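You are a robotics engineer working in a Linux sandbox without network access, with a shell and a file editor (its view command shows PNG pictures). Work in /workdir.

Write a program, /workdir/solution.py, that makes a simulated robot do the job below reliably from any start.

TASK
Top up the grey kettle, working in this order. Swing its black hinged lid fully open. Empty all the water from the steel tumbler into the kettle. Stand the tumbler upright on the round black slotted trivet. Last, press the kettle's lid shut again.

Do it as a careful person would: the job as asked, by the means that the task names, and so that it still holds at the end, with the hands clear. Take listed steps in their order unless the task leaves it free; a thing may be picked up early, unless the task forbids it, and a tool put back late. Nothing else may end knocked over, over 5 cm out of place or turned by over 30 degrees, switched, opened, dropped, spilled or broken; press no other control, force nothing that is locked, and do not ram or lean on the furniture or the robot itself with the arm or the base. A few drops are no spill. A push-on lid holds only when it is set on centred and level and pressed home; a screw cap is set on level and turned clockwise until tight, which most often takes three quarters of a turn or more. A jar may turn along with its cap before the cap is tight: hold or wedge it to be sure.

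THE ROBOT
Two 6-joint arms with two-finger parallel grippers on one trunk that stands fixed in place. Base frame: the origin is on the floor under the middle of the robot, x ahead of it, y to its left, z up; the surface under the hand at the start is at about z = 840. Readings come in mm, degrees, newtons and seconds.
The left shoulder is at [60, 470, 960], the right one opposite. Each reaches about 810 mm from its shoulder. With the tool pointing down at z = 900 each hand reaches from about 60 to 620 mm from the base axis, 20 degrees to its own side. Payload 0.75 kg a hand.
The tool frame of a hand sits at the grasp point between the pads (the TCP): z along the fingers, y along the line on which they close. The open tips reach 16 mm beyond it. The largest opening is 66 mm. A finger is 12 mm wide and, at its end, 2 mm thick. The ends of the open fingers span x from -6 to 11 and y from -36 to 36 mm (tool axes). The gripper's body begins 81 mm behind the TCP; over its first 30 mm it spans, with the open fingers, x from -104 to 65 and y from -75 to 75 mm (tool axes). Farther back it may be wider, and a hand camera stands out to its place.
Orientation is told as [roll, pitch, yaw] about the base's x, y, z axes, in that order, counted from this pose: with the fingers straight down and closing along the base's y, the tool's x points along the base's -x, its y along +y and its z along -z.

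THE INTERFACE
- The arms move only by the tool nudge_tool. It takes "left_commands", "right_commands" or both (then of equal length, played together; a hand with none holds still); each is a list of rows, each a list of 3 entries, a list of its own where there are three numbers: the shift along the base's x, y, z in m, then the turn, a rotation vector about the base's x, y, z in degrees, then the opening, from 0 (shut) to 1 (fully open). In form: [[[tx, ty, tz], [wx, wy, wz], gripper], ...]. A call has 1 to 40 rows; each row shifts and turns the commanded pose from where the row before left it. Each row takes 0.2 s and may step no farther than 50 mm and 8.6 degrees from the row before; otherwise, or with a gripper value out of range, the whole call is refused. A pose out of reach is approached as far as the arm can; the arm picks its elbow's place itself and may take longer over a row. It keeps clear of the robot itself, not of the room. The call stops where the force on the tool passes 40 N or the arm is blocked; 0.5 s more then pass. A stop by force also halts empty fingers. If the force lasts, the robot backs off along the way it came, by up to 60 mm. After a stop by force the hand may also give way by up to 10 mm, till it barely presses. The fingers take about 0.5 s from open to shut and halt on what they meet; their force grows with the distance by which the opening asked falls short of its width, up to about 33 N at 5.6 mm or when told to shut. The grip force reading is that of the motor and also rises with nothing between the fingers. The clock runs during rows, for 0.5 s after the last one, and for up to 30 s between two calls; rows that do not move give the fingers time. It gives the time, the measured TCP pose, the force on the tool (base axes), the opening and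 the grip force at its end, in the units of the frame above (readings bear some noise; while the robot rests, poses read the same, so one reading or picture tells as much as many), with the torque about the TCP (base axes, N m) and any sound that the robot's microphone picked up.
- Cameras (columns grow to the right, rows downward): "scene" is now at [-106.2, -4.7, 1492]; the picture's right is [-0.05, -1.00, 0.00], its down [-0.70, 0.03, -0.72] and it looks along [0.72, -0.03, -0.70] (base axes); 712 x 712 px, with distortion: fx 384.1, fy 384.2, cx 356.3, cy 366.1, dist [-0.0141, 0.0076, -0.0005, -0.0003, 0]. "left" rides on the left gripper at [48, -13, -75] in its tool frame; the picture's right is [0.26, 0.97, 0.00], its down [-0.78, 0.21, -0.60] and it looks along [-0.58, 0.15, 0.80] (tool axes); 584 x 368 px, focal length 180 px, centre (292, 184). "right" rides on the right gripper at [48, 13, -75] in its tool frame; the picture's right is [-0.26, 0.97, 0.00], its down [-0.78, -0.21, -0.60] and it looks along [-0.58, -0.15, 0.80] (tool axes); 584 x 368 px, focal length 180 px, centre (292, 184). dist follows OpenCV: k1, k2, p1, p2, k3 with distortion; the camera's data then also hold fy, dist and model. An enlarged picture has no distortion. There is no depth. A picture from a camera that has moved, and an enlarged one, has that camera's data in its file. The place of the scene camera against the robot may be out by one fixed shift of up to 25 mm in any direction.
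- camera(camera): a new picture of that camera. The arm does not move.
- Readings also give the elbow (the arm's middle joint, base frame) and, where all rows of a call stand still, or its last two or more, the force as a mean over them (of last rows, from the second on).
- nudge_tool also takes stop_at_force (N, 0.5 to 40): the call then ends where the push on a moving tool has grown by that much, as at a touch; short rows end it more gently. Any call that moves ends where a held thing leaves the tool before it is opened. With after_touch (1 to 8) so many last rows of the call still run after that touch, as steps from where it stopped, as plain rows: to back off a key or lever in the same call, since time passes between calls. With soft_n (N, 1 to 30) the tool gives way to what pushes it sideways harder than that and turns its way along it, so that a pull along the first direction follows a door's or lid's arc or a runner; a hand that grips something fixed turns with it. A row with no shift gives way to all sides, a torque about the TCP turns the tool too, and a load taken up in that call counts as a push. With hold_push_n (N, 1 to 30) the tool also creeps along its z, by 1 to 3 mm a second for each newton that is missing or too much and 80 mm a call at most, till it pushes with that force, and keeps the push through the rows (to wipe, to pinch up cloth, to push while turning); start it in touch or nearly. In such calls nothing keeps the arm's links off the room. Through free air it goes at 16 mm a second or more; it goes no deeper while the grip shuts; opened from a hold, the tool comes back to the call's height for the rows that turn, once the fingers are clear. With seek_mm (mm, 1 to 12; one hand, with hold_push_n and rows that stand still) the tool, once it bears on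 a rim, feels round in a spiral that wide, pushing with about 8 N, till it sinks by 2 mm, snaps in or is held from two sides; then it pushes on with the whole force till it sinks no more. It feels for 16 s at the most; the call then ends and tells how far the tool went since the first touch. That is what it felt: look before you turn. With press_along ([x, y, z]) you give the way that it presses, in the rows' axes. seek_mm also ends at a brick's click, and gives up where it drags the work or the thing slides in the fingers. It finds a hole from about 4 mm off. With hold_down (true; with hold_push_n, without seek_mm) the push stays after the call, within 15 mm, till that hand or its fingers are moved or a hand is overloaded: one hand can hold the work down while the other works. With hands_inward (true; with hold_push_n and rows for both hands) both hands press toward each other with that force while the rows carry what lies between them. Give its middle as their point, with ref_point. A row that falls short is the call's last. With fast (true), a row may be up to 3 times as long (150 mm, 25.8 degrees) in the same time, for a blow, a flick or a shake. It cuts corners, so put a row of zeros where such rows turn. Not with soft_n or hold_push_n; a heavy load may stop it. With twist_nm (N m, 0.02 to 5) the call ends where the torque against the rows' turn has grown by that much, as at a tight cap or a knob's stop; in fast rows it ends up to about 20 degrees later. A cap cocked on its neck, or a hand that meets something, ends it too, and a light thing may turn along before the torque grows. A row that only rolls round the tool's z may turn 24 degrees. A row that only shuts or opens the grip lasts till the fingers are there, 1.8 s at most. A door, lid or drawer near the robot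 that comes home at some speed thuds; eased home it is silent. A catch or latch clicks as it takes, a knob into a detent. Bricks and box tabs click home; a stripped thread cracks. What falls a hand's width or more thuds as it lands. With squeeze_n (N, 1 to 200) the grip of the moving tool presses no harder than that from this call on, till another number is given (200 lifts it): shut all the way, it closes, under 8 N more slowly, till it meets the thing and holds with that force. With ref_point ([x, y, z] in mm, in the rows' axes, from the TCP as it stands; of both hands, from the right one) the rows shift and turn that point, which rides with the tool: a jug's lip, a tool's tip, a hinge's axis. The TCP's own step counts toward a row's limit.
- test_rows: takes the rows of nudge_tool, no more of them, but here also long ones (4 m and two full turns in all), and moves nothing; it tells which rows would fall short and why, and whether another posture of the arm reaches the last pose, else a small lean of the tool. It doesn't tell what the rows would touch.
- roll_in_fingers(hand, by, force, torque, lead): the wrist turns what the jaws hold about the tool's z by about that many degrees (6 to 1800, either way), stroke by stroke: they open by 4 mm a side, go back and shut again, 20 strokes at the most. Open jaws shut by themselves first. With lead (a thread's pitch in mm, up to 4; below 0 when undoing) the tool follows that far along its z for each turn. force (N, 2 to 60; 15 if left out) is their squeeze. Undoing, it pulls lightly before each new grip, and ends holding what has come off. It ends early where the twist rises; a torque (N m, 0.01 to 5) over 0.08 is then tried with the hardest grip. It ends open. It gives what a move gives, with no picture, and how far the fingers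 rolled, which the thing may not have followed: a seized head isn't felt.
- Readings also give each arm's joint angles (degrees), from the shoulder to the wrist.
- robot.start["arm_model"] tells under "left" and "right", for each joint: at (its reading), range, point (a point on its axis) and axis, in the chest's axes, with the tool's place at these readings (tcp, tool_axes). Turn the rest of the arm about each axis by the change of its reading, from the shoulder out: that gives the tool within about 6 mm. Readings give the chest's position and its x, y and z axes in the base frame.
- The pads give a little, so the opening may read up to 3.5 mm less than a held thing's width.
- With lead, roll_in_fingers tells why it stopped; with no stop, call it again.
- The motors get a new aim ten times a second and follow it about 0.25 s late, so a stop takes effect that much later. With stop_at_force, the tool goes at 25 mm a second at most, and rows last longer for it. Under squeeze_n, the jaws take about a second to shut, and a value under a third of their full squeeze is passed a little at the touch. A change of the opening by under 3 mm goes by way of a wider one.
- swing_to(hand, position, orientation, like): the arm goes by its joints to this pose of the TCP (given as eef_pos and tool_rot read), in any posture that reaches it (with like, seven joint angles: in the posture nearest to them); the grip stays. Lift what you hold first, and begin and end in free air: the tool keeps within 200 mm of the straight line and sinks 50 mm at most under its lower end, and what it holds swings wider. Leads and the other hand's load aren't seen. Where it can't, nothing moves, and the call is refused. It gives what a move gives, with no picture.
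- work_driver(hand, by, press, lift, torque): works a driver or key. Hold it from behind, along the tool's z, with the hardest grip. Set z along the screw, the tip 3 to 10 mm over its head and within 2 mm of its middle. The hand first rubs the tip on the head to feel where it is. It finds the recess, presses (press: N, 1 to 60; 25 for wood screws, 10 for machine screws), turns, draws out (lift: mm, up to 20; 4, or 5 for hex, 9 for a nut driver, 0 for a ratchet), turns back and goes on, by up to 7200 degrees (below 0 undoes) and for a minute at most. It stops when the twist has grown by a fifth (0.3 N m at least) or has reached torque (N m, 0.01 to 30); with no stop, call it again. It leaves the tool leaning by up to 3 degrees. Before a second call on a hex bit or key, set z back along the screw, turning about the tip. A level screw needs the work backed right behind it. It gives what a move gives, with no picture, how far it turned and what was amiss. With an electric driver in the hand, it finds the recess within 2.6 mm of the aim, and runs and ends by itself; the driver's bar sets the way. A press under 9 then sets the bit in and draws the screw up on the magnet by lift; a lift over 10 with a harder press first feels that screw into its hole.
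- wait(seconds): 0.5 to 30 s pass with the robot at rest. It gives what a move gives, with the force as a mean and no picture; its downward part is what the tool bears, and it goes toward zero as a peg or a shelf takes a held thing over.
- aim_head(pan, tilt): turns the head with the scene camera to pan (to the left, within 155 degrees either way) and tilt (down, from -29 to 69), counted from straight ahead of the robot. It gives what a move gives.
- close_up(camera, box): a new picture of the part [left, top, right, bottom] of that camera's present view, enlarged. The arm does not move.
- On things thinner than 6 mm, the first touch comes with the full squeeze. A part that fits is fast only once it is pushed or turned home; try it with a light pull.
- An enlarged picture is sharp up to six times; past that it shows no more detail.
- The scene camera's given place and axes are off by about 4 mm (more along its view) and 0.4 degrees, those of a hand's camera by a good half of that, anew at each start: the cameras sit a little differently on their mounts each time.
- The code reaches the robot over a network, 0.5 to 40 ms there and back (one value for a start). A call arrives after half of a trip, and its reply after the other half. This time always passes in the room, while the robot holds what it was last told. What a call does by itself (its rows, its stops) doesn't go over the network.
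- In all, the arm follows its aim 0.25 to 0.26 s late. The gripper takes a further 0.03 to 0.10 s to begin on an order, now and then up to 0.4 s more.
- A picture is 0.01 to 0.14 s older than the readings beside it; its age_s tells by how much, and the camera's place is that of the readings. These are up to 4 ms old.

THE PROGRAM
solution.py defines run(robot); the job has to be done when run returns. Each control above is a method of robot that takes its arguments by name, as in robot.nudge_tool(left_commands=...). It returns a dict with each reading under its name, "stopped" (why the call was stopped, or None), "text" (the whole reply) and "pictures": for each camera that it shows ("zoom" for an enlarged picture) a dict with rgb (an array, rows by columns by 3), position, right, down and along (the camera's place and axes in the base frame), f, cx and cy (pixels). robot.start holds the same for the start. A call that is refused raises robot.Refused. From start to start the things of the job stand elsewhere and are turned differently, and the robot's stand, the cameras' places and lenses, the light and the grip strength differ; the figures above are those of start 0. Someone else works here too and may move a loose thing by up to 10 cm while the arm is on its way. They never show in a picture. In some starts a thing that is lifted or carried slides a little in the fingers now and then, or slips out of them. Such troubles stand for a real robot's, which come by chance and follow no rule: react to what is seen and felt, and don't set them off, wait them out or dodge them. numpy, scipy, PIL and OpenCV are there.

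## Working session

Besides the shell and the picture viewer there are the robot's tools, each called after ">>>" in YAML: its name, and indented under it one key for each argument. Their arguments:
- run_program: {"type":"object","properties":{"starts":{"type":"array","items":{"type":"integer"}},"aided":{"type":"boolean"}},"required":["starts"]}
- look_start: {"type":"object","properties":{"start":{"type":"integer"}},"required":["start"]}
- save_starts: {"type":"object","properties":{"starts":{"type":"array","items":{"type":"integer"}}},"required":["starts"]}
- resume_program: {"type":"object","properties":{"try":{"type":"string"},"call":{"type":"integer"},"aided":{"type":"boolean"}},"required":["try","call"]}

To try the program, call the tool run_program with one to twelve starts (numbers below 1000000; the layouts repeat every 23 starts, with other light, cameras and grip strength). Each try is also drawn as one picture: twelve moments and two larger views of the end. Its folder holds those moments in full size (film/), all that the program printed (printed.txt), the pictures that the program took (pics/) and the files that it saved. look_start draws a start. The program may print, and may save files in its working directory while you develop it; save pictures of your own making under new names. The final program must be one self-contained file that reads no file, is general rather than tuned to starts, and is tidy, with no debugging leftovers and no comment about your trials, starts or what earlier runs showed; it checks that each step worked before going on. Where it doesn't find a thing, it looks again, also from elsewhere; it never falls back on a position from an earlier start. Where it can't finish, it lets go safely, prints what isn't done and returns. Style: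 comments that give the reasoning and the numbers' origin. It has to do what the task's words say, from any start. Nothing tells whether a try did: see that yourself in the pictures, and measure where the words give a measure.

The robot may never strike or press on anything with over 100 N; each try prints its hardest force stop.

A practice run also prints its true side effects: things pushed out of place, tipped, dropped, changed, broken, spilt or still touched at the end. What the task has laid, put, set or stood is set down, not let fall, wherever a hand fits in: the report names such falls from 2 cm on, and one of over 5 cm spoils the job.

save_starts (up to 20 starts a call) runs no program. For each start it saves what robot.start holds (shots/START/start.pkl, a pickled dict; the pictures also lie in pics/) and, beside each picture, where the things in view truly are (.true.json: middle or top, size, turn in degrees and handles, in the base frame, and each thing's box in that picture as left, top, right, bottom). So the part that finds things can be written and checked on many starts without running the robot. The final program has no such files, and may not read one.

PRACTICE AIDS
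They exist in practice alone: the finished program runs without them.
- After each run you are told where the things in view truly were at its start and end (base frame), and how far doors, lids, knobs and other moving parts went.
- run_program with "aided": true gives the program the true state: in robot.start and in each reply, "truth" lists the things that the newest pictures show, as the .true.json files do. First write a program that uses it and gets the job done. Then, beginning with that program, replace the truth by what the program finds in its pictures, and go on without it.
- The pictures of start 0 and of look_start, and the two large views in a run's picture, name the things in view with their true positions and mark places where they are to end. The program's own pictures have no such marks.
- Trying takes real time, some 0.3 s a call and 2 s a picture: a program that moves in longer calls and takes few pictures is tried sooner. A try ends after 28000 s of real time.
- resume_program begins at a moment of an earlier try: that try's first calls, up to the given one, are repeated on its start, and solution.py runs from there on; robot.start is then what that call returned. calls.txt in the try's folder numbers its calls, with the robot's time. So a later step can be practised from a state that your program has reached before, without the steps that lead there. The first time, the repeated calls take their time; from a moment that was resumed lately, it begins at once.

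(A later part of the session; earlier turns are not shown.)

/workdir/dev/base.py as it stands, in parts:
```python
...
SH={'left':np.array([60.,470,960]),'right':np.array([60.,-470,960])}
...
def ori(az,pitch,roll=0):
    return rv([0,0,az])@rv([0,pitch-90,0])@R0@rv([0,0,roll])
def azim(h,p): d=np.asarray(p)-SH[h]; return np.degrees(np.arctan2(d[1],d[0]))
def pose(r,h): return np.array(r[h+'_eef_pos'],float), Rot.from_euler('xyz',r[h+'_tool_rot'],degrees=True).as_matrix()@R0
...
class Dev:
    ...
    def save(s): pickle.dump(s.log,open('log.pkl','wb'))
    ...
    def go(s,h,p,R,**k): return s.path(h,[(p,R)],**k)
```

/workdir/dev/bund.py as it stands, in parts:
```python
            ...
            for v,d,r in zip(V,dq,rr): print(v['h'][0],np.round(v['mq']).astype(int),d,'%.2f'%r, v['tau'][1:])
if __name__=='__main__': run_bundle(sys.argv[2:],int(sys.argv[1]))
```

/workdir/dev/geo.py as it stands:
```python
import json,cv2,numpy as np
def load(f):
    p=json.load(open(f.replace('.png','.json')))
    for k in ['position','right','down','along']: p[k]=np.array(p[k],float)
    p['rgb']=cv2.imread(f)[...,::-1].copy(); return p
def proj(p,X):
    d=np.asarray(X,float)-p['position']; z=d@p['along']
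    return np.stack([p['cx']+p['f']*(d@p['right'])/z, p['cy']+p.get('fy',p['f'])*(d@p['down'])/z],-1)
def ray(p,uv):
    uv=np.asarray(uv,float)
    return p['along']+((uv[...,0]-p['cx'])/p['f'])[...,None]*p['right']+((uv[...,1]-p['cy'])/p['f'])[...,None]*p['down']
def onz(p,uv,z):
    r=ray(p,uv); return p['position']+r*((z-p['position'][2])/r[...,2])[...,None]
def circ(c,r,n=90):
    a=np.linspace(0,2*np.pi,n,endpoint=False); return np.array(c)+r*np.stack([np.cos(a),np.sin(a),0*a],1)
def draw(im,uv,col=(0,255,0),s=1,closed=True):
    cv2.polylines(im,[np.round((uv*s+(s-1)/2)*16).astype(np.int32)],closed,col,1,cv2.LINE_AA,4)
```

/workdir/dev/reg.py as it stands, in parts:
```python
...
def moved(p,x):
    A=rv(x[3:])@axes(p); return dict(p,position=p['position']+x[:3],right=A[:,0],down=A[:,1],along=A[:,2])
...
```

```bash
cd /workdir; cat >> dev/base.py <<'E'
def myq(h,q):
    s=-1 if h=='left' else 1
    return np.array([s*q[0],q[1],q[3],s*q[4],q[5],s*q[6]],float)
def rz(a): a=np.radians(a); c,s=np.cos(a),np.sin(a); return np.array([[c,-s,0],[s,c,0],[0,0,1]])
def ry(a): a=np.radians(a); c,s=np.cos(a),np.sin(a); return np.array([[c,0,s],[0,1,0],[-s,0,c]])
def fk(h,q):
    A=rz(q[0]); B=A@ry(q[1]); C=B@ry(q[2]); F=C@rz(q[3])@ry(q[4])@rz(q[5])
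    return SH[h]+B@[60,0,300]+C[:,2]*300+F[:,2]*199.7,F
def ik(h,p,R,near):
    w=p-199.7*R[:,2]-SH[h]; a=np.degrees(np.arctan2(w[1],w[0])); r=np.hypot(*w[:2]); D=np.hypot(r,w[2]); L1=np.hypot(60,300)
    e=np.degrees(np.arccos((D*D-L1*L1-300**2)/(2*L1*300))); u=np.degrees(np.arctan2(r,w[2])-np.arccos((D*D+L1*L1-300**2)/(2*D*L1)))
    q2=u-11.31; q4=e+11.31; M=(rz(a)@ry(q2+q4)).T@R
    b=np.degrees(np.arccos(M[2,2])); r1=np.degrees(np.arctan2(M[1,2],M[0,2])); r2=np.degrees(np.arctan2(M[2,1],-M[2,0]))
    c=[np.array([a,q2,q4,r1,b,r2]),np.array([a,q2,q4,(r1+360)%360-180,-b,(r2+360)%360-180])]
    return min(c,key=lambda q:abs(q-near).sum())
import sys
_log=open('log.txt','w') if __name__=='<run_path>' else sys.stdout
_print=print
def print(*a,**k): _print(*a,file=_log,flush=True)
E
cat > dev/e3.py <<'E'
def run(robot):
    d=Dev(robot); h='left'; out=[]
    for p,pitch in [(np.array([300,200,1170.]),70),(np.array([430,-50,1200.]),35)]:
        d.go(h,p,ori(azim(h,p),pitch),hold=2)
        q0=ik(h,*d.cmd[h],np.array([0,0,90,0,50,0]))
        seq=np.r_[np.arange(0,3.1,.3),np.arange(2.7,-3.1,-.3),np.arange(-2.7,1,.3)]
        for s in seq:
            qc=q0+s*np.array([.5,1,-1,1,1,1])
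            r=d.go(h,*fk(h,qc))
            out.append(np.r_[qc-q0,ik(h,*pose(r,h),q0)-q0])
    np.save('hyst.npy',out)
E
cat dev/base.py dev/e3.py > solution.py
```

```text
(no output)
```

>>> run_program:
  starts: [0,5]
  aided: true

```text
start 0: the program ran to its end; ended at 71 s after 90 calls; force stops 0; side effects: none; picture: runs/008_start0/film.png
truly, at the start (base frame, mm): kettle lid middle [444.0, 23.0, 1039.0], turned to -0.0 degrees (shut 0.0, open 82.0); steel tumbler middle [264.0, 50.0, 888.0], turned -94.0 degrees; kettle middle [440.0, 51.0, 938.0], turned 99.0 degrees; trivet top [470.0, -235.0, 858.0], turned 88.0 degrees; trivet middle [470.0, -235.0, 849.0], turned 88.0 degrees; water bowl middle [620.0, 400.0, 872.0], turned -90.0 degrees
truly, at the end (base frame, mm): kettle lid middle [444.0, 23.0, 1039.0], turned to -0.0 degrees (shut 0.0, open 82.0); steel tumbler middle [264.0, 50.0, 888.0], turned -94.0 degrees; kettle middle [440.0, 51.0, 938.0], turned 99.0 degrees; trivet top [470.0, -235.0, 858.0], turned 88.0 degrees; trivet middle [470.0, -235.0, 849.0], turned 88.0 degrees; idli middle [639.0, -209.0, 858.0]; idli middle [708.0, -164.0, 858.0]
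truly, parts that move: kettle lid turns from 0 (shut) to 82 (open) degrees: -0 at the start, -0 to -0 on the way, -0 at the end

start 5: the program ran to its end; ended at 71 s after 90 calls; force stops 0; side effects: none; picture: runs/008_start5/film.png
truly, at the start (base frame, mm): kettle lid middle [513.0, 39.0, 1039.0], turned to -0.0 degrees (shut 0.0, open 82.0); steel tumbler middle [263.0, -25.0, 888.0], turned 87.0 degrees; kettle middle [533.0, 59.0, 938.0], turned 46.0 degrees; trivet top [415.0, -226.0, 858.0], turned 79.0 degrees; trivet middle [415.0, -226.0, 849.0], turned 79.0 degrees; water bowl middle [620.0, 400.0, 872.0], turned -90.0 degrees
truly, at the end (base frame, mm): kettle lid middle [513.0, 39.0, 1039.0], turned to -0.0 degrees (shut 0.0, open 82.0); steel tumbler middle [263.0, -25.0, 888.0], turned 87.0 degrees; kettle middle [533.0, 59.0, 938.0], turned 46.0 degrees; trivet top [415.0, -226.0, 858.0], turned 79.0 degrees; trivet middle [415.0, -226.0, 849.0], turned 79.0 degrees; idli middle [639.0, -209.0, 858.0]; idli middle [708.0, -164.0, 858.0]; muslin cloth middle [694.0, -207.0, 854.0]
truly, parts that move: kettle lid turns from 0 (shut) to 82 (open) degrees: -0 at the start, -0 to -0 on the way, -0 at the end
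```

```bash
cd /workdir; cat > dev/t4.py <<'E'
import numpy as np,cv2,glob
fs=sorted(glob.glob('/workdir/runs/*/hyst.npy')); im=np.full((600,1800,3),255,np.uint8)
for k,f in enumerate(fs):
    A=np.load(f); n=len(A)//2
    for m,B in enumerate((A[:n],A[n:])):
        for j in range(6):
            o=np.array([150+300*j,150+300*m]); cv2.line(im,tuple(o+[-130,130]),tuple(o+[130,-130]),(200,200,200))
            P=(o+B[:,[j,6+j]]*[40,-40]).astype(np.int32); cv2.polylines(im,[P],False,[(255,0,0),(0,0,255)][k],1,cv2.LINE_AA)
cv2.imwrite('/workdir/dev/a.png',im)
E
python3 dev/t4.py
```

```text
(no output)
```

View /workdir/dev/a.png

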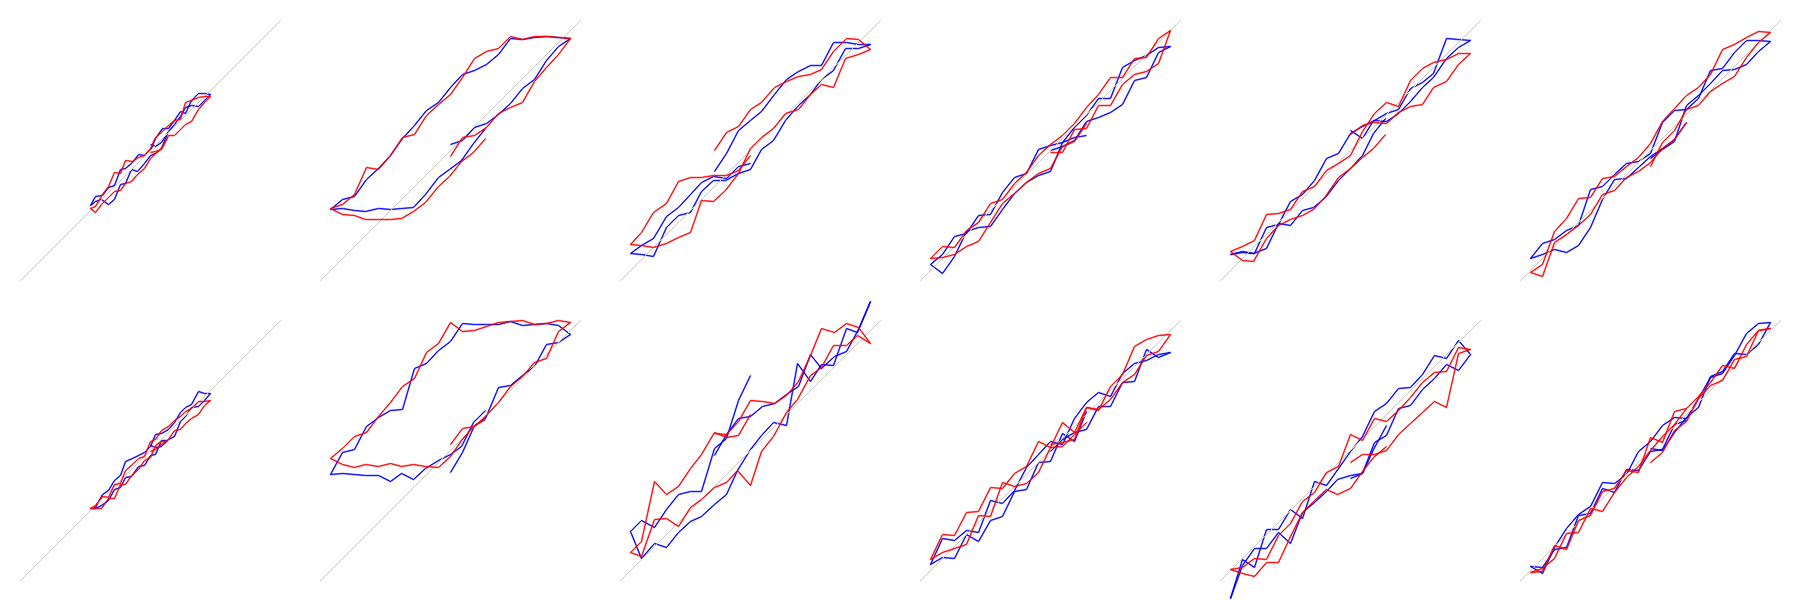

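```bash
cd /workdir; cat > dev/t5.py <<'E'
from bund import *
import geo
def chart(p,O,ex,ey,xr,yr,s=4,step=10,gain=1.5):
    xs=np.arange(xr[0],xr[1],1/s)+.5/s; ys=np.arange(yr[1],yr[0],-1/s)-.5/s
    X=np.array(O)+xs[None,:,None]*np.array(ex)+ys[:,None,None]*np.array(ey)
    uv=proj(p,X).astype(np.float32)-.5
    im=cv2.remap(cv2.convertScaleAbs(p['rgb'][...,::-1],alpha=gain),uv[...,0],uv[...,1],cv2.INTER_CUBIC)
    for x in range(-300,300,step):
        for y in range(-300,300,step):
            u,v=int((x-xr[0])*s),int((yr[1]-y)*s); big=x%50==0 and y%50==0
            cv2.circle(im,(u,v),2 if big else 1,(0,0,255) if big else (0,255,0),-1)
            if big: cv2.putText(im,f'{x},{y}',(u+3,v-3),0,.4,(0,255,255),1)
    return im
if __name__=='__main__':
    x=np.array([2.66,-1.23,-5.87,-0.06,-0.14,-0.43])
    p=moved(geo.load('/workdir/runs/004_start0/pics/001_zoom.png'),x); q=moved(geo.load('/workdir/runs/004_start0/pics/002_zoom.png'),x)
    a=np.radians(99.2); h=np.array([np.cos(a),np.sin(a),0]); n=np.cross(h,[0,0,1]); O=np.array([445.5,23,840])
    A=chart(p,O,-h,[0,0,1],(-160,100),(-10,240),4)
    B=chart(q,O+[0,0,196],-h,n,(-80,95),(-62.5,62.5),4)
    C=chart(q,O,-h,[0,0,1],(-80,95),(145,270),4)
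    cv2.imwrite('/workdir/dev/a.png',np.hstack([A,np.vstack([B,C])]))
E
cd dev; python3 t5.py
```

```text
(no output)
```

View /workdir/dev/a.png

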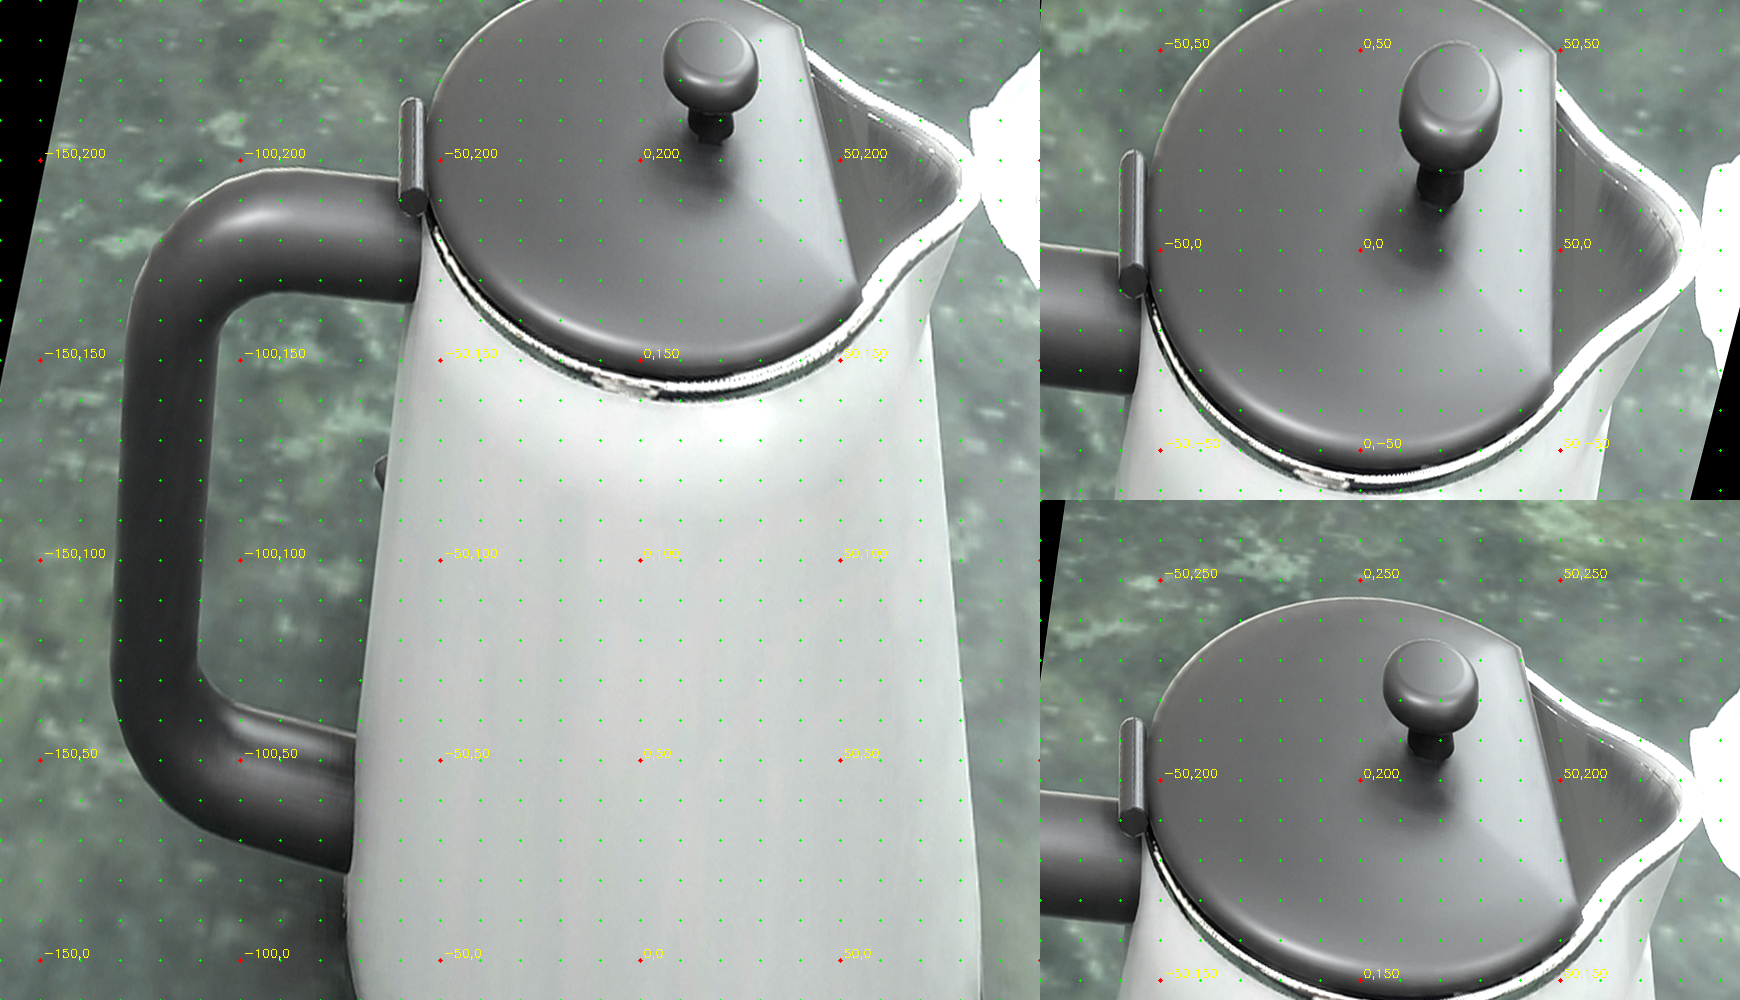

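```bash
cd /workdir; cat > dev/t6.py <<'E'
from t5 import *
x=np.array([2.66,-1.23,-5.87,-0.06,-0.14,-0.43]); off=np.array([-1.88,0.29,-0.93+.2,3.9,-0.92-.1,0.78])
def tp(q): return fk('left',myq('left',q)+off)
p=moved(geo.load('/workdir/runs/006_start0/pics/015_zoom.png'),x); t,R=tp([28.3, 2.0, 0.0, 103.7, -81.7, -61.9, 123.3])
v=R.T@(p['position']-t); print(v)
s=np.sign(v[1])
A=chart(p,t+R[:,1]*36*s,R[:,2],-R[:,0],(-215,30),(-75,115),3.6,gain=2)
B=chart(p,t,R[:,2],-R[:,0],(-215,30),(-75,115),3.6,gain=2)
p=moved(geo.load('/workdir/runs/006_start0/pics/018_zoom.png'),x); t,R=tp([28.0, 2.8, 0.0, 102.6, -82.3, -63.5, 33.5])
print(R.T@(p['position']-t))
C=chart(p,t,R[:,2],R[:,1],(-215,30),(-95,95),3.6,gain=2)
p=moved(geo.load('/workdir/runs/006_start0/pics/020_zoom.png'),x)
D=chart(p,t,R[:,2],R[:,1],(-215,30),(-95,95),3.6,gain=2)
cv2.imwrite('/workdir/dev/a.png',np.vstack([np.hstack([A,B]),np.hstack([C,D])]))
E
cd dev; python3 t6.py; python3 -c "
import pickle
for s in range(23):
    p=pickle.load(open(f'/workdir/shots/{s}/start.pkl','rb'))['pictures']
    print(s,p['scene']['dist'][:2],p['scene']['rgb'].shape[:2],p['left']['f'],p['right']['f'],p['left']['cx'],p['left'].get('dist'),end=' | ')
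"
```

```text
[ 125.80345975 -548.86531298  101.47826381]
[-547.41285829 -121.44039219  112.38242124]
0 [-0.0141  0.0076] (712, 712) 180.4 180.4 292.0 None | 1 [-0.0141  0.0076] (712, 712) 180.4 180.4 292.0 None | 2 [-0.0141  0.0076] (712, 712) 180.4 180.4 292.0 None | 3 [-0.0141  0.0076] (712, 712) 180.4 180.4 292.0 None | 4 [-0.0141  0.0076] (712, 712) 180.4 180.4 292.0 None | 5 [-0.0141  0.0076] (712, 712) 180.4 180.4 292.0 None | 6 [-0.0141  0.0076] (712, 712) 180.4 180.4 292.0 None | 7 [-0.0141  0.0076] (712, 712) 180.4 180.4 292.0 None | 8 [-0.0141  0.0076] (712, 712) 180.4 180.4 292.0 None | 9 [-0.0141  0.0076] (712, 712) 180.4 180.4 292.0 None | 10 [-0.0141  0.0076] (712, 712) 180.4 180.4 292.0 None | 11 [-0.0141  0.0076] (712, 712) 180.4 180.4 292.0 None | 12 [-0.0141  0.0076] (712, 712) 180.4 180.4 292.0 None | 13 [-0.0141  0.0076] (712, 712) 180.4 180.4 292.0 None | 14 [-0.0141  0.0076] (712, 712) 180.4 180.4 292.0 None | 15 [-0.0141  0.0076] (712, 712) 180.4 180.4 292.0 None | 16 [-0.0141  0.0076] (712, 712) 180.4 180.4 292.0 None | 17 [-0.0141  0.0076] (712, 712) 180.4 180.4 292.0 None | 18 [-0.0141  0.0076] (712, 712) 180.4 180.4 292.0 None | 19 [-0.0141  0.0076] (712, 712) 180.4 180.4 292.0 None | 20 [-0.0141  0.0076] (712, 712) 180.4 180.4 292.0 None | 21 [-0.0141  0.0076] (712, 712) 180.4 180.4 292.0 None | 22 [-0.0141  0.0076] (712, 712) 180.4 180.4 292.0 None | 
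```

View /workdir/dev/a.png

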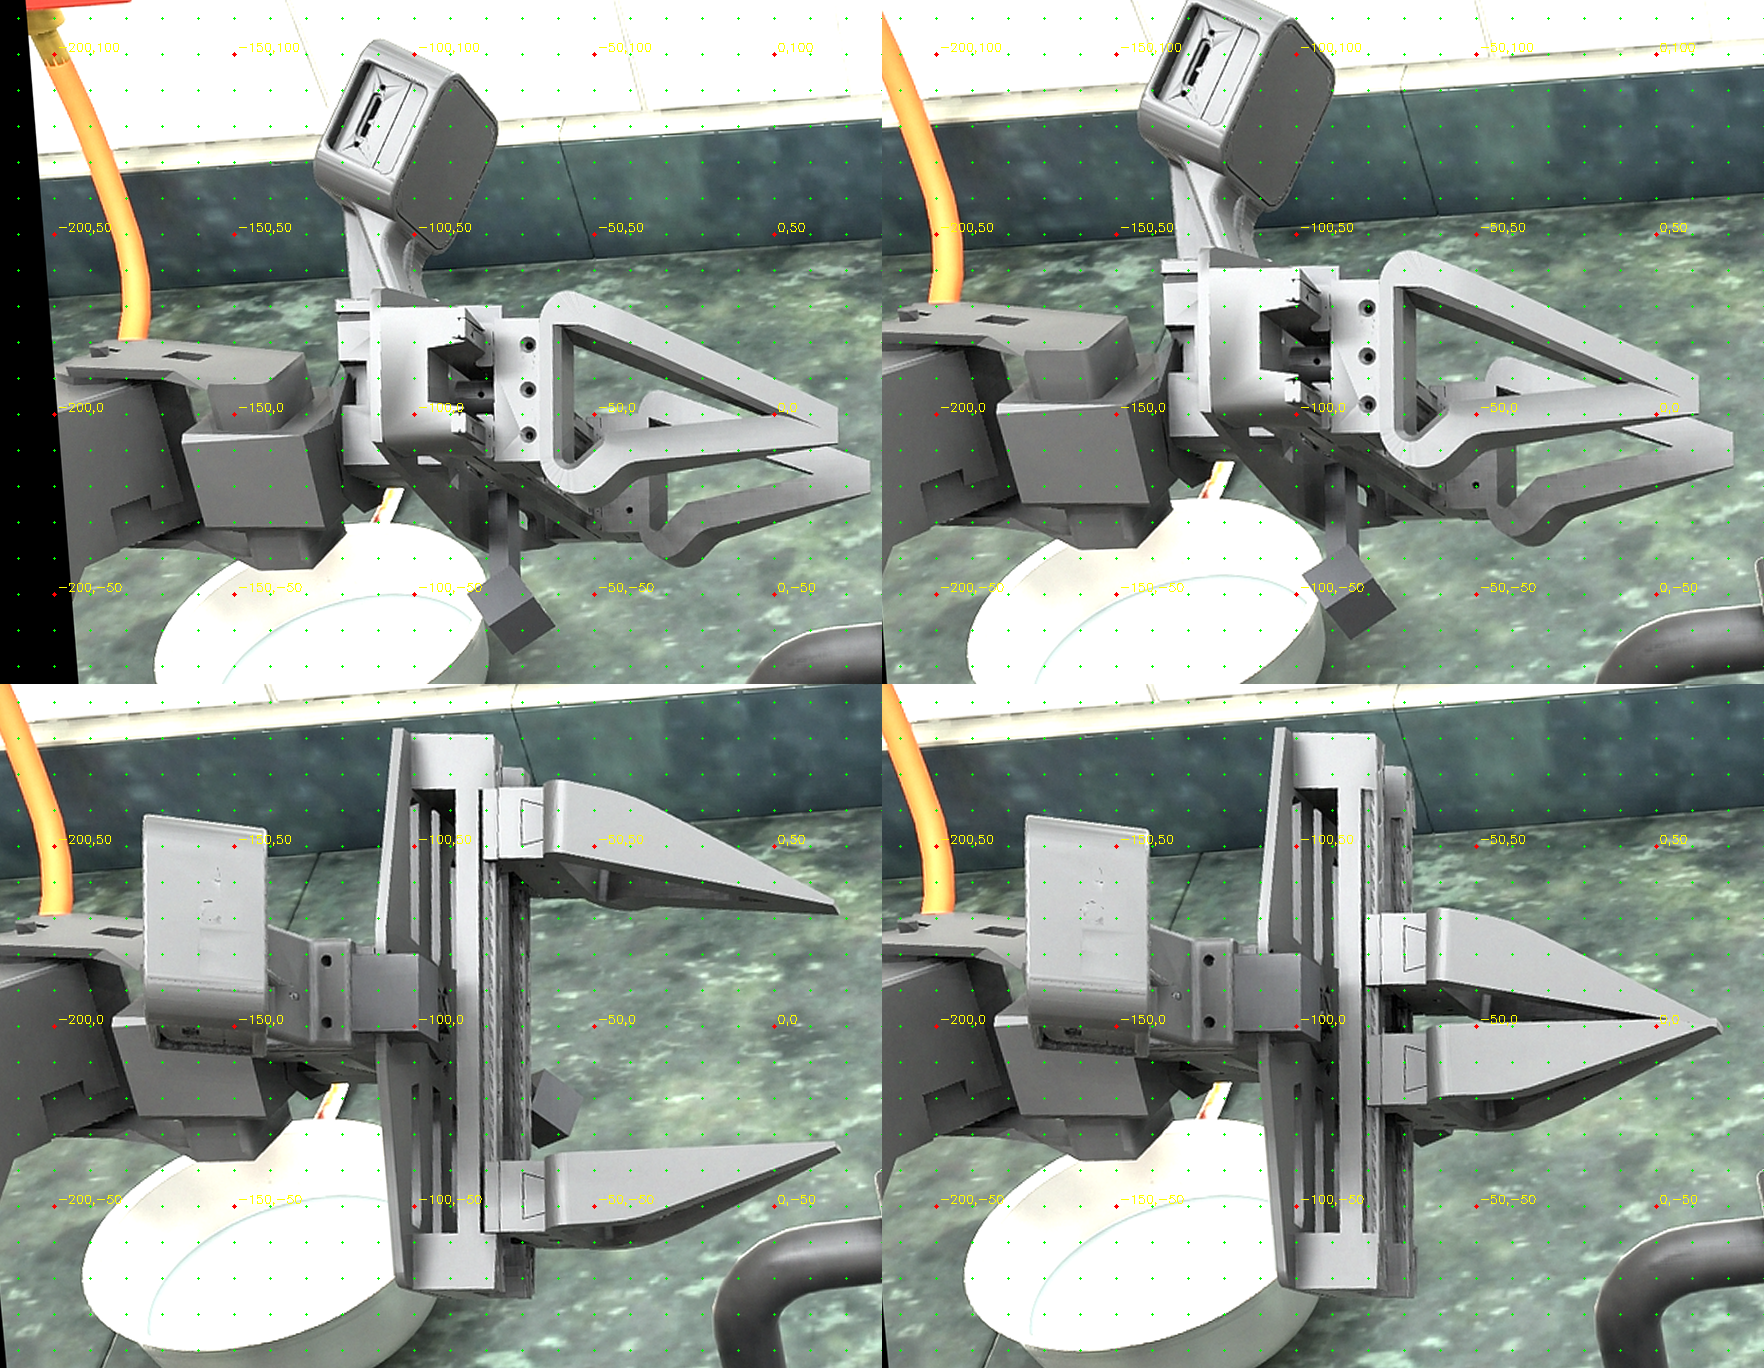

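```bash
mkdir -p /workdir/src; cd /workdir; cat > src/10_geometry.py <<'E'
import cv2
import numpy as np
from scipy.ndimage import map_coordinates
from scipy.optimize import least_squares
from scipy.spatial.transform import Rotation

# Lengths are in mm and angles in degrees, in the robot's base frame unless said otherwise.
COUNTER = 840.0
UP = np.array([0.0, 0.0, 1.0])
SIDES = ("left", "right")


class Trouble(Exception):
    """A step that cannot be finished."""


# ------------------------------------------------------------------ geometry

def sin(angle):
    return np.sin(np.radians(angle))


def cos(angle):
    return np.cos(np.radians(angle))


def atan2(y, x):
    return np.degrees(np.arctan2(y, x))


def acos(value):
    return np.degrees(np.arccos(np.clip(value, -1, 1)))


def wrap(angle):
    return (angle + 180) % 360 - 180


def norm(vectors):
    return np.linalg.norm(vectors, axis=-1)


def vec(x, y, z):
    return np.stack(np.broadcast_arrays(x, y, z), -1).astype(float)


def rot_y(angle):
    c, s = cos(angle), sin(angle)
    return np.stack([vec(c, 0, s), vec(0 * c, 1, 0), vec(-s, 0, c)], -2)


def rot_z(angle):
    c, s = cos(angle), sin(angle)
    return np.stack([vec(c, -s, 0), vec(s, c, 0), vec(0 * c, 0, 1)], -2)


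def rot(vector):
    return Rotation.from_rotvec(vector, degrees=True).as_matrix()


def rotvec(matrix):
    return Rotation.from_matrix(matrix).as_rotvec(degrees=True)


def inv(matrix):
    return np.swapaxes(matrix, -1, -2)


def apply(matrix, vectors):
    return (matrix @ np.asarray(vectors, float)[..., None])[..., 0]


def ring(radius, z, count):
    angle = np.arange(count) * 360 / count
    return vec(radius * cos(angle), radius * sin(angle), z)


class View:
    """A picture with its camera. Pixel (0, 0) is the top left corner of the first pixel."""

    def __init__(self, rgb, position, axes, focal, centre):
        self.rgb, self.position, self.axes = rgb, position, axes
        self.focal, self.centre = focal, centre

    @classmethod
    def of(cls, picture):
        axes = np.array([picture["right"], picture["down"], picture["along"]], float).T
        return cls(np.asarray(picture["rgb"]), np.array(picture["position"], float), axes,
                   picture["f"], np.array([picture["cx"], picture["cy"]], float))

    def moved(self, error):
        """The same picture from a camera shifted by error[:3] and turned by error[3:]."""
        return View(self.rgb, self.position + error[:3], rot(error[3:]) @ self.axes,
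                    self.focal, self.centre)

    def depth(self, points):
        return (points - self.position) @ self.axes[:, 2]

    def pixel(self, points):
        local = (points - self.position) @ self.axes
        return self.centre + self.focal * local[..., :2] / np.maximum(local[..., 2:], 1.0)

    def on_level(self, pixels, z):
        """Where the rays through these pixels meet the level plane at height z."""
        flat = (pixels - self.centre) / self.focal
        ray = vec(flat[..., 0], flat[..., 1], 1) @ self.axes.T
        return self.position + ray * ((z - self.position[2]) / ray[..., 2])[..., None]

    def shows(self, points, margin=1):
        size = np.array(self.rgb.shape[1::-1])
        pixels = self.pixel(points)
        return (self.depth(points) > 10) & ((pixels > margin) & (pixels < size - margin)).all(-1)

    def sample(self, image, points):
        """The values of an image of this view at a 2-d array of points."""
        pixels = (self.pixel(points) - 0.5).astype(np.float32)
        return cv2.remap(image, pixels[..., 0], pixels[..., 1], cv2.INTER_LINEAR,
                         borderMode=cv2.BORDER_REPLICATE)

    def brightness(self, blur):
        """Log brightness, so that a step means the same contrast in any light."""
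        grey = self.rgb.astype(np.float32).mean(2)
        return np.log(cv2.GaussianBlur(grey, (0, 0), blur) + 12)

E
cat > src/20_arm.py <<'E'

# ------------------------------------------------------------------ the arms

# Link sizes and joint ranges as robot.start["arm_model"] gives them. The joints are waist,
# shoulder, elbow, forearm roll, wrist pitch and hand roll; at zero all links point up.
UPPER_ARM = np.array([59.6, 0.0, 300.0])
FOREARM, HAND = 300.0, 199.7
FOOT = np.array([0.0, 0.0, -127.0])         # the arm's mounting plate, from the shoulder
# The ranges keep 5 degrees off the stops. The elbow stays bent by 35 degrees, because on a
# straighter arm the joints' friction alone reads as a force near the 40 N that ends a move.
JOINT_LOW = np.array([-170.0, -99, 35, -165, -100, -168])
JOINT_HIGH = np.array([170.0, 65, 170, 165, 121, 168])
OPENING = 66.0


def arm_links(q):
    """Elbow, wrist, TCP (all from the shoulder) and tool axes at these joint angles."""
    waist = rot_z(q[..., 0])
    elbow = apply(waist @ rot_y(q[..., 1]), UPPER_ARM)
    forearm = waist @ rot_y(q[..., 1] + q[..., 2])
    wrist = elbow + FOREARM * forearm[..., 2]
    tool = forearm @ rot_z(q[..., 3]) @ rot_y(q[..., 4]) @ rot_z(q[..., 5])
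    return elbow, wrist, wrist + HAND * tool[..., 2], tool


def arm_joints(tcp, tool):
    """The elbow-up joint angles for a pose, with the wrist bent the positive way."""
    wrist = tcp - HAND * tool[..., 2]
    upper, reach = norm(UPPER_ARM), norm(wrist)
    kink = atan2(UPPER_ARM[0], UPPER_ARM[2])
    waist = atan2(wrist[..., 1], wrist[..., 0])
    shoulder = (atan2(norm(wrist[..., :2]), wrist[..., 2]) - kink
                - acos((reach ** 2 + upper ** 2 - FOREARM ** 2) / (2 * reach * upper)))
    elbow = acos((reach ** 2 - upper ** 2 - FOREARM ** 2) / (2 * upper * FOREARM)) + kink
    m = inv(rot_z(waist) @ rot_y(shoulder + elbow)) @ tool
    return np.stack([waist, shoulder, elbow, atan2(m[..., 1, 2], m[..., 0, 2]),
                     acos(m[..., 2, 2]), atan2(m[..., 2, 1], -m[..., 2, 0])], -1)


def nearer_wrist(q, near):
    """Of the two wrist postures that give the pose of q, the one whose rolls are nearer."""
    other = q * [1, 1, 1, 1, -1, 1]
    other[..., [3, 5]] = wrap(other[..., [3, 5]] + 180)
    closer = abs(other - near)[..., 3] < abs(q - near)[..., 3]
    return np.where(closer[..., None], other, q)


def in_range(q):
    return ((q > JOINT_LOW) & (q < JOINT_HIGH)).all(-1)


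class Arm:
    """One arm: where its hand truly is, and moves that make up for friction and sag.

    The readings are off by a fixed error in each joint's zero, a lean of the mounting plate
    and the seat of the hand camera. These are unknown at first and are set by Calibration.
    """

    def __init__(self, robot, side):
        self.robot, self.side = robot, side
        self.sign = 1 if side == "right" else -1
        self.shoulder = np.array([60.0, -470.0 * self.sign, 960.0])
        self.zeros, self.lean, self.base = np.zeros(6), np.eye(3), self.shoulder
        self.seat = np.zeros(6)
        self.grip = 1.0
        self.load = 0.0                     # kg in the fingers
        self.way = np.zeros(6)              # the way that each joint last moved
        self.take(robot.start)
        self.home = self.q

    def set_errors(self, errors):
        self.zeros, self.seat = errors[:6], errors[11:]
        self.lean = rot([errors[6], errors[7], 0])
        self.base = self.shoulder + FOOT - self.lean @ FOOT + errors[8:11]

    def take(self, reply):
        """Note the readings of a reply."""
        angles = np.delete(np.array(reply[self.side + "_joint angles"], float), 2)
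        self.q = angles * [self.sign, 1, 1, self.sign, 1, self.sign]
        turn = Rotation.from_euler("xyz", reply[self.side + "_tool_rot"], degrees=True)
        self.reading = (self.q, np.array(reply[self.side + "_eef_pos"], float),
                        turn.as_matrix() @ np.diag([-1.0, 1, -1]))
        self.opening = reply[self.side + "_opening"]
        self.force = np.array(reply[self.side + "_force"], float)
        self.reply = reply

    # -- true poses

    def links(self, q):
        """True elbow, wrist, TCP and tool axes at these joint readings."""
        *points, tool = arm_links(q + self.zeros)
        return [self.base + apply(self.lean, point) for point in points] + [self.lean @ tool]

    def pose(self, reading=None):
        """The true TCP and tool axes. The pose reading is finer than the joint readings."""
        q, tcp, tool = reading or self.reading
        _, _, told_tcp, told_tool = arm_links(q)
        _, _, true_tcp, true_tool = self.links(q)
        turn = true_tool @ told_tool.T
        return true_tcp + turn @ (tcp - self.shoulder - told_tcp), turn @ tool

    def true_view(self, view, reading):
        """A picture of the hand camera with the camera where it truly was."""
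        _, told_tcp, told_tool = reading
        tcp, tool = self.pose(reading)
        position = tcp + tool @ (told_tool.T @ (view.position - told_tcp) + self.seat[:3])
        axes = tool @ rot(self.seat[3:]) @ told_tool.T @ view.axes
        return View(view.rgb, position, axes, view.focal, view.centre)

    def axes(self, point, pitch, slant=0.0, roll=0.0):
        """Tool axes that point from the shoulder toward the point, pitched down, slanted to
        the left and rolled. With no slant the forearm needn't roll, so the wrist can pass
        through its straight, singular posture."""
        local = apply(self.lean.T, point - self.base)
        heading = atan2(local[..., 1], local[..., 0]) + slant
        return self.lean @ rot_z(heading) @ rot_y(pitch + 90.0) @ rot_z(roll)

    def joints(self, tcp, tool, near=None):
        """Joint readings for a true pose, with the forearm rolled little or as in near."""
        q = arm_joints(apply(self.lean.T, tcp - self.base), self.lean.T @ tool)
        return nearer_wrist(q, np.zeros(6) if near is None else near + self.zeros) - self.zeros

    def joint_path(self, tcps, tools, near=None):
        """Joint readings along poses (first axis), each wrist posture near the one before."""
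        path = []
        for tcp, tool in zip(tcps, tools):
            near = self.joints(tcp, tool, near)
            path.append(near)
        return np.array(path)

    # -- moving

    def lead(self, q, way):
        """How far the command must be ahead of each joint to move it that way.

        Stepping the joints to and fro shows it: going up, the shoulder trails by 0.3 degrees
        for each N m that it bears and the elbow by 0.15; going down they trail by 0.35 and
        0.1 degrees, and the other joints trail by about 0.1 either way.
        """
        elbow, wrist, tcp, _ = [norm(point[:2]) / 1000 for point in arm_links(q)]
        at_elbow = 9.81 * (1.25 * (wrist - elbow) + 0.4 * (tcp - wrist) + self.load * (tcp - elbow))
        at_shoulder = at_elbow + 9.81 * (2.1 + self.load) * elbow * np.sign(q[1] + 11.2)
        forward = np.array([0.1, 0.35, 0.1, 0.1, 0.1, 0.1])
        backward = -np.array([0.1, 0.3 * max(at_shoulder, 1), 0.15 * at_elbow, 0.1, 0.1, 0.1])
        return np.where(way > 0, forward, np.where(way < 0, backward, 0))

    def send(self, steps, rest=1, **options):
        """One call through these joint readings. Gives why it was stopped, or None."""
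        commands, last = [self.q + self.lead(self.q, self.way)], self.q
        for q in steps:
            moves = abs(q - last) > 0.06    # less than that is the readings' rounding
            self.way = np.where(moves, np.sign(q - last), self.way)
            last = np.where(moves, q, last)
            commands.append(q + self.lead(q, self.way))
        _, _, tcps, tools = arm_links(np.array(commands))
        rows = []
        for shift, turn in zip(np.diff(tcps, axis=0), rotvec(tools[1:] @ inv(tools[:-1]))):
            parts = int(max(norm(shift) / 48, norm(turn) / 8.4)) + 1
            rows += [[(shift / parts / 1000).tolist(), (turn / parts).tolist(), self.grip]] * parts
        rows += [[[0, 0, 0], [0, 0, 0], self.grip]] * rest
        for first in range(0, len(rows), 40):
            self.take(self.robot.nudge_tool(**{self.side + "_commands": rows[first:first + 40]},
                                            **options))
            if self.reply["stopped"]:
                return self.reply["stopped"]
        return None

    def follow(self, path, pace=(30, 6), **options):
        """Go along a joint path at pace = (mm, degrees) a row, easing in and out."""
        path = np.vstack([self.q, path])
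        _, _, tcps, tools = arm_links(path)
        length = np.maximum(norm(np.diff(tcps, axis=0)) / pace[0],
                            norm(rotvec(tools[1:] @ inv(tools[:-1]))) / pace[1])
        length = np.maximum(length, abs(np.diff(path, axis=0)).max(1) / 10)
        along = np.r_[0, np.cumsum(length + 1e-6)]
        # A call has 40 rows at most and ends at rest, so each part is eased by itself.
        ends = np.linspace(0, along[-1], int(along[-1] / 30) + 2)
        for start, end in zip(ends, ends[1:]):
            count = int(np.ceil(end - start + min(2, end - start)))
            speed = np.minimum(np.minimum(np.arange(count), np.arange(count)[::-1]) + 1, 3)
            marks = start + (end - start) * np.cumsum(speed) / speed.sum()
            stopped = self.send(np.array([np.interp(marks, along, q) for q in path.T]).T, **options)
            if stopped:
                return stopped
        return None

    def settle(self, tcp, tool, within=1.2, tries=5):
        """Work off what is left of the error at a true pose. Gives the distance left."""
        for attempt in range(tries + 1):
            now_tcp, now_tool = self.pose()
            # A degree counts as 1.5 mm. The damping keeps a straight wrist from rolling.
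            error = np.r_[tcp - now_tcp, 1.5 * rotvec(tool @ now_tool.T)]
            if attempt == tries or (norm(error[:3]) < within and norm(error[3:]) < 1.2 * within):
                break
            _, _, tcps, tools = self.links(self.q + np.vstack([np.zeros(6), np.eye(6)]))
            jacobian = np.vstack([(tcps[1:] - tcps[0]).T, 1.5 * rotvec(tools[1:] @ tools[0].T).T])
            step = np.linalg.solve(jacobian.T @ jacobian + 0.05 * np.eye(6), jacobian.T @ error)
            if self.send([self.q + 0.85 * step]):
                break
        return norm(tcp - self.pose()[0])

    def set_grip(self, opening, **options):
        self.grip = float(np.clip(opening / OPENING, 0, 1))
        self.send([self.q], rest=6, **options)

E
cat > src/30_calibration.py <<'E'

# ------------------------------------------------------------------ calibration

CELL = 2.0                                  # about the size of the counter's finest speckles
GRID = vec(*np.meshgrid(np.arange(140, 860, CELL), np.arange(-700, 700, CELL), indexing="ij"),
           COUNTER)
# What the open fingers hide in the left hand's picture; the right one is its mirror image.
FINGER_OUTLINES = [[[0, 118], [242, 120], [240, 160], [150, 320], [100, 368], [0, 368]],
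                   [[338, 152], [365, 150], [540, 218], [584, 258], [584, 368], [383, 368]]]


def speckles(brightness, valid):
    """The counter's pattern at sizes from 2 to 10 mm, free of light and shade."""
    weight = valid.astype(np.float32)

    def smooth(cells):
        return (cv2.GaussianBlur(brightness * weight, (0, 0), cells)
                / (cv2.GaussianBlur(weight, (0, 0), cells) + 1e-6))

    return np.clip(smooth(1) - smooth(5), -0.15, 0.15) * weight


def peak_offset(before, peak, after):
    """Where the parabola through three neighbouring values has its top."""
    return 0.5 * (before - after) / min(before - 2 * peak + after, -1e-9)


class Calibration:
    """Finds the errors of both arms and all three cameras from the speckled counter.

    The scene camera's pictures make a map of the bare counter. Patches of it are found again
    in the hand cameras' pictures, taken in various postures, and one least-squares fit then
    brings all the sightings into agreement, which leaves errors of about a millimetre.
    """

    # The size to be expected of each error, from the robot's description: the scene camera's
    # place and axes; for each arm its joint zeros, lean and place, and the camera's seat.
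    SPREAD = np.r_[[10] * 3, [0.5] * 3,
                   np.tile(np.r_[1.5, 1, 1, 3, 2, 3, 0.4, 0.4, [1] * 3, [2] * 3, [0.25] * 3], 2)]

    def __init__(self, arms):
        self.arms = arms
        self.errors = np.zeros(len(self.SPREAD))
        self.sightings = []

    def make_map(self, views, hulls):
        """Map the counter from scene pictures, leaving out the things with these hulls."""
        self.scene = views[0]
        seen = [view.shows(GRID) for view in views]
        count = np.sum(seen, 0)
        brightness = (sum(view.sample(view.brightness(0.8), GRID) * shown
                          for view, shown in zip(views, seen)) / np.maximum(count, 1))
        brightness = brightness.astype(np.float32)
        # The counter is dark, with weak edges. Anything else lies off its plane.
        smooth = cv2.GaussianBlur(brightness, (0, 0), 1.5)
        usual = np.median(brightness[(count > 0) & (abs(GRID[..., 0] - 420) < 180)])
        other = (smooth > usual + 0.75) | (np.hypot(*np.gradient(smooth)) > 0.1) | (count == 0)
        other = cv2.morphologyEx(other.astype(np.uint8), cv2.MORPH_CLOSE, np.ones((9, 9), np.uint8))
        _, labels, stats, _ = cv2.connectedComponentsWithStats(other)
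        other = ((labels > 0) & (stats[labels, cv2.CC_STAT_AREA] > 60)).astype(np.uint8)
        for hull in hulls:
            shadow = self.scene.on_level(self.scene.pixel(hull), COUNTER)
            cells = ((shadow - GRID[0, 0])[:, 1::-1] / CELL).astype(np.int32)
            cv2.fillConvexPoly(other, cv2.convexHull(cells), 1)
        bare = 1 - cv2.dilate(other, np.ones((5, 5), np.uint8))
        # The cupboards below the counter's front edge show as strips nearer than x = 260.
        _, labels, stats, middles = cv2.connectedComponentsWithStats(bare)
        keep = (stats[:, cv2.CC_STAT_AREA] > 1500) & (GRID[0, 0, 0] + CELL * middles[:, 1] > 260)
        self.bare = keep[labels] & (labels > 0)
        self.map = speckles(brightness, self.bare)

    def patches(self, view, free, half, search):
        """Map points and the pixels at which the view shows them, by patch correlation."""
        ray = GRID - view.position
        footprint = view.depth(GRID) * norm(ray) / abs(ray[..., 2]) / view.focal
        valid = view.shows(GRID) & (view.sample(free, GRID) > 0.99) & (footprint < 9)
        pattern = speckles(view.sample(view.brightness(0.4), GRID), valid)
        usable = cv2.erode((valid & self.bare).astype(np.uint8),
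                           np.ones((2 * half - 6,) * 2, np.uint8))
        reach = half + search
        points, pixels = [], []
        for i, j in np.argwhere(usable[reach:-reach:9, reach:-reach:9]) * 9 + reach:
            score = cv2.matchTemplate(self.map[i - reach:i + reach + 1, j - reach:j + reach + 1],
                                      pattern[i - half:i + half + 1, j - half:j + half + 1],
                                      cv2.TM_CCOEFF_NORMED)
            a, b = np.unravel_index(score.argmax(), score.shape)
            if score[a, b] > 0.5 and 0 < a < 2 * search and 0 < b < 2 * search:
                shift = [a + peak_offset(*score[a - 1:a + 2, b]) - search,
                         b + peak_offset(*score[a, b - 1:b + 2]) - search, 0]
                points.append(GRID[i, j] + CELL * np.array(shift))
                pixels.append(view.pixel(GRID[i, j]))
        return np.array(points), np.array(pixels)

    def sight(self, arm):
        """Take a picture with the open hand and keep its matches. Gives whether it served."""
        told = View.of(arm.robot.camera(camera=arm.side)["pictures"][arm.side])
        free = np.ones(told.rgb.shape[:2], np.float32)
        cv2.fillPoly(free, [np.array(outline) for outline in FINGER_OUTLINES], 0)
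        free = free if arm.side == "left" else free[:, ::-1].copy()
        view, error = arm.true_view(told, arm.reading), np.zeros(6)
        # First a wide search (6 degrees at 500 mm), then narrow ones from the pose so found.
        for half, search, tolerance in ((16, 30, 3.0), (12, 5, 1.2), (12, 3, 0.8)):
            points, pixels = self.patches(view.moved(error), free, half, search)
            if len(points) < 15:
                return False

            def misfit(e):
                return np.r_[(view.moved(e).pixel(points) - pixels).ravel(), e[:3] / 30, e[3:] / 10]

            for scale in (1.5 * tolerance, 0.5 * tolerance):
                error = least_squares(misfit, error, loss="cauchy", f_scale=scale).x
        good = np.flatnonzero(norm(view.moved(error).pixel(points) - pixels) < 0.8)
        if len(good) < max(25, 0.6 * len(points)):
            return False
        good = good[np.linspace(0, len(good) - 1, min(len(good), 70)).astype(int)]
        self.sightings.append((arm, arm.reading, told, self.scene.pixel(points[good]), pixels[good]))
        return True

    def use(self, errors):
        self.errors = errors
        for arm, part in zip(self.arms, np.split(errors[6:], 2)):
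            arm.set_errors(part)

    def solve(self):
        """Fit all errors to the sightings. Gives the median misfit in pixels."""
        def misfit(errors):
            self.use(errors)
            scene = self.scene.moved(errors[:6])
            parts = [(arm.true_view(told, reading).pixel(scene.on_level(mapped, COUNTER)) - pixels)
                     .ravel() / 0.5 for arm, reading, told, mapped, pixels in self.sightings]
            return np.concatenate(parts + [errors / self.SPREAD])

        fit = least_squares(misfit, self.errors, x_scale=self.SPREAD, loss="soft_l1", f_scale=2,
                            ftol=1e-5)
        self.use(fit.x)
        return 0.5 * np.median(abs(fit.fun[:-len(self.SPREAD)]))

E
cat > dev/devkit.py <<'E'

# ---- development only
import pickle, sys, time
_log=open('log.txt','w') if __name__=='<run_path>' else sys.stdout
np.set_printoptions(precision=1,suppress=True,linewidth=200)
def log(*a): print(*a,file=_log,flush=True)
def zoom(robot,wide,X,half):
    c=wide.pixel(np.asarray(X,float)); h=min(half*wide.focal/wide.depth(np.asarray(X,float)),355); c=np.clip(c,h,712-h)
    r=robot.close_up(camera='scene',box=[int(c[0]-h),int(c[1]-h),int(c[0]+h),int(c[1]+h)])
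    zoom.truth=r.get('truth'); return View.of(r['pictures']['zoom'])
def truth(t):
    T={}
    for o in t: T.setdefault(o['name'],{}).update(o)
    return T
def calibrate_dev(robot,sides=SIDES,poses=None):
    arms=[Arm(robot,s) for s in SIDES]; cal=Calibration(arms); wide=View.of(robot.start['pictures']['scene']); T=truth(robot.start['truth'])
    hull=lambda c,r,top: np.vstack([ring(r,COUNTER,24),ring(r,top,24)])+[c[0],c[1],0]
    cal.make_map([zoom(robot,wide,[450,y,840],330) for y in (250,-250)],[hull(T['kettle lid']['centre'],88,1040),hull(T['steel tumbler']['centre'],45,937),hull(T['trivet']['top'],100,860)])
    for arm in arms:
        if arm.side not in sides: continue
        for x,y,z,pitch,slant,roll in poses or [(330,330,1150,90,0,0),(320,200,1170,70,25,-40),(300,100,1180,55,0,60),(300,100,1180,55,0,-60),(310,200,1170,60,-30,0),(260,330,1020,55,0,0)]:
            p=np.array([x,-arm.sign*y,z],float); st=arm.follow([arm.joints(p,arm.axes(p,pitch,-arm.sign*slant,-arm.sign*roll))],pace=(40,8))
            log(arm.side,st,arm.q,arm.pose()[0]-p,cal.sight(arm))
        arm.follow([arm.home],pace=(40,8))
    t=time.time(); log('misfit',cal.solve(),time.time()-t); log(np.round(cal.errors,2).tolist())
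    return arms,cal,wide,T
E
cat > dev/e4.py <<'E'
def run(robot):
    arms,cal,wide,T=calibrate_dev(robot)
    out={'errors':cal.errors.copy(),'T':T}
    for n,k,half in [('kettle','centre',150),('kettle lid','centre',95),('steel tumbler','centre',80),('trivet','top',115)]:
        v=zoom(robot,wide,T[n][k],half); out[n]=vars(v)
    # check views
    n0=len(cal.sightings)
    for arm in arms:
        for x,y,z,pitch,slant,roll in [(420,20,1170,30,0,-90*arm.sign),(300,330,930,45,0,0),(420,100,1160,35,40,80)]:
            p=np.array([x,-arm.sign*y,z],float); R=arm.axes(p,pitch,-arm.sign*slant,roll)
            up=np.array([300,-arm.sign*330,1170.]); arm.follow([arm.joints(up,arm.axes(up,45))],pace=(40,8))
            st=arm.follow([arm.joints(p,R)],pace=(40,8)); e0=arm.pose()[0]-p; t0=arm.reply['time']; e=arm.settle(p,R)
            ok=cal.sight(arm); log(arm.side,st,arm.q,'first',e0,'settled %.1f in %.1f s'%(e,arm.reply['time']-t0),arm.force,ok)
            if ok:
                _,rd,told,mp,px=cal.sightings[-1]; v=arm.true_view(told,rd); P=cal.scene.moved(cal.errors[:6]).on_level(mp,COUNTER)
                x=least_squares(lambda e:np.r_[(v.moved(e).pixel(P)-px).ravel(),e[:3]/30],np.zeros(6)).x
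                log('    view error',x[:3],np.round(x[3:],2).tolist())
        arm.follow([arm.joints(up,arm.axes(up,45)),arm.home],pace=(40,8))
    out['sightings']=[(a.side,rd,dict(vars(t),rgb=None),m,p) for a,rd,t,m,p in cal.sightings]; out['scene']=dict(vars(cal.scene),rgb=None); out['n0']=n0
    pickle.dump(out,open('out.pkl','wb'))
E
cat src/[123]*.py dev/devkit.py dev/e4.py > solution.py
```

```text
(no output)
```

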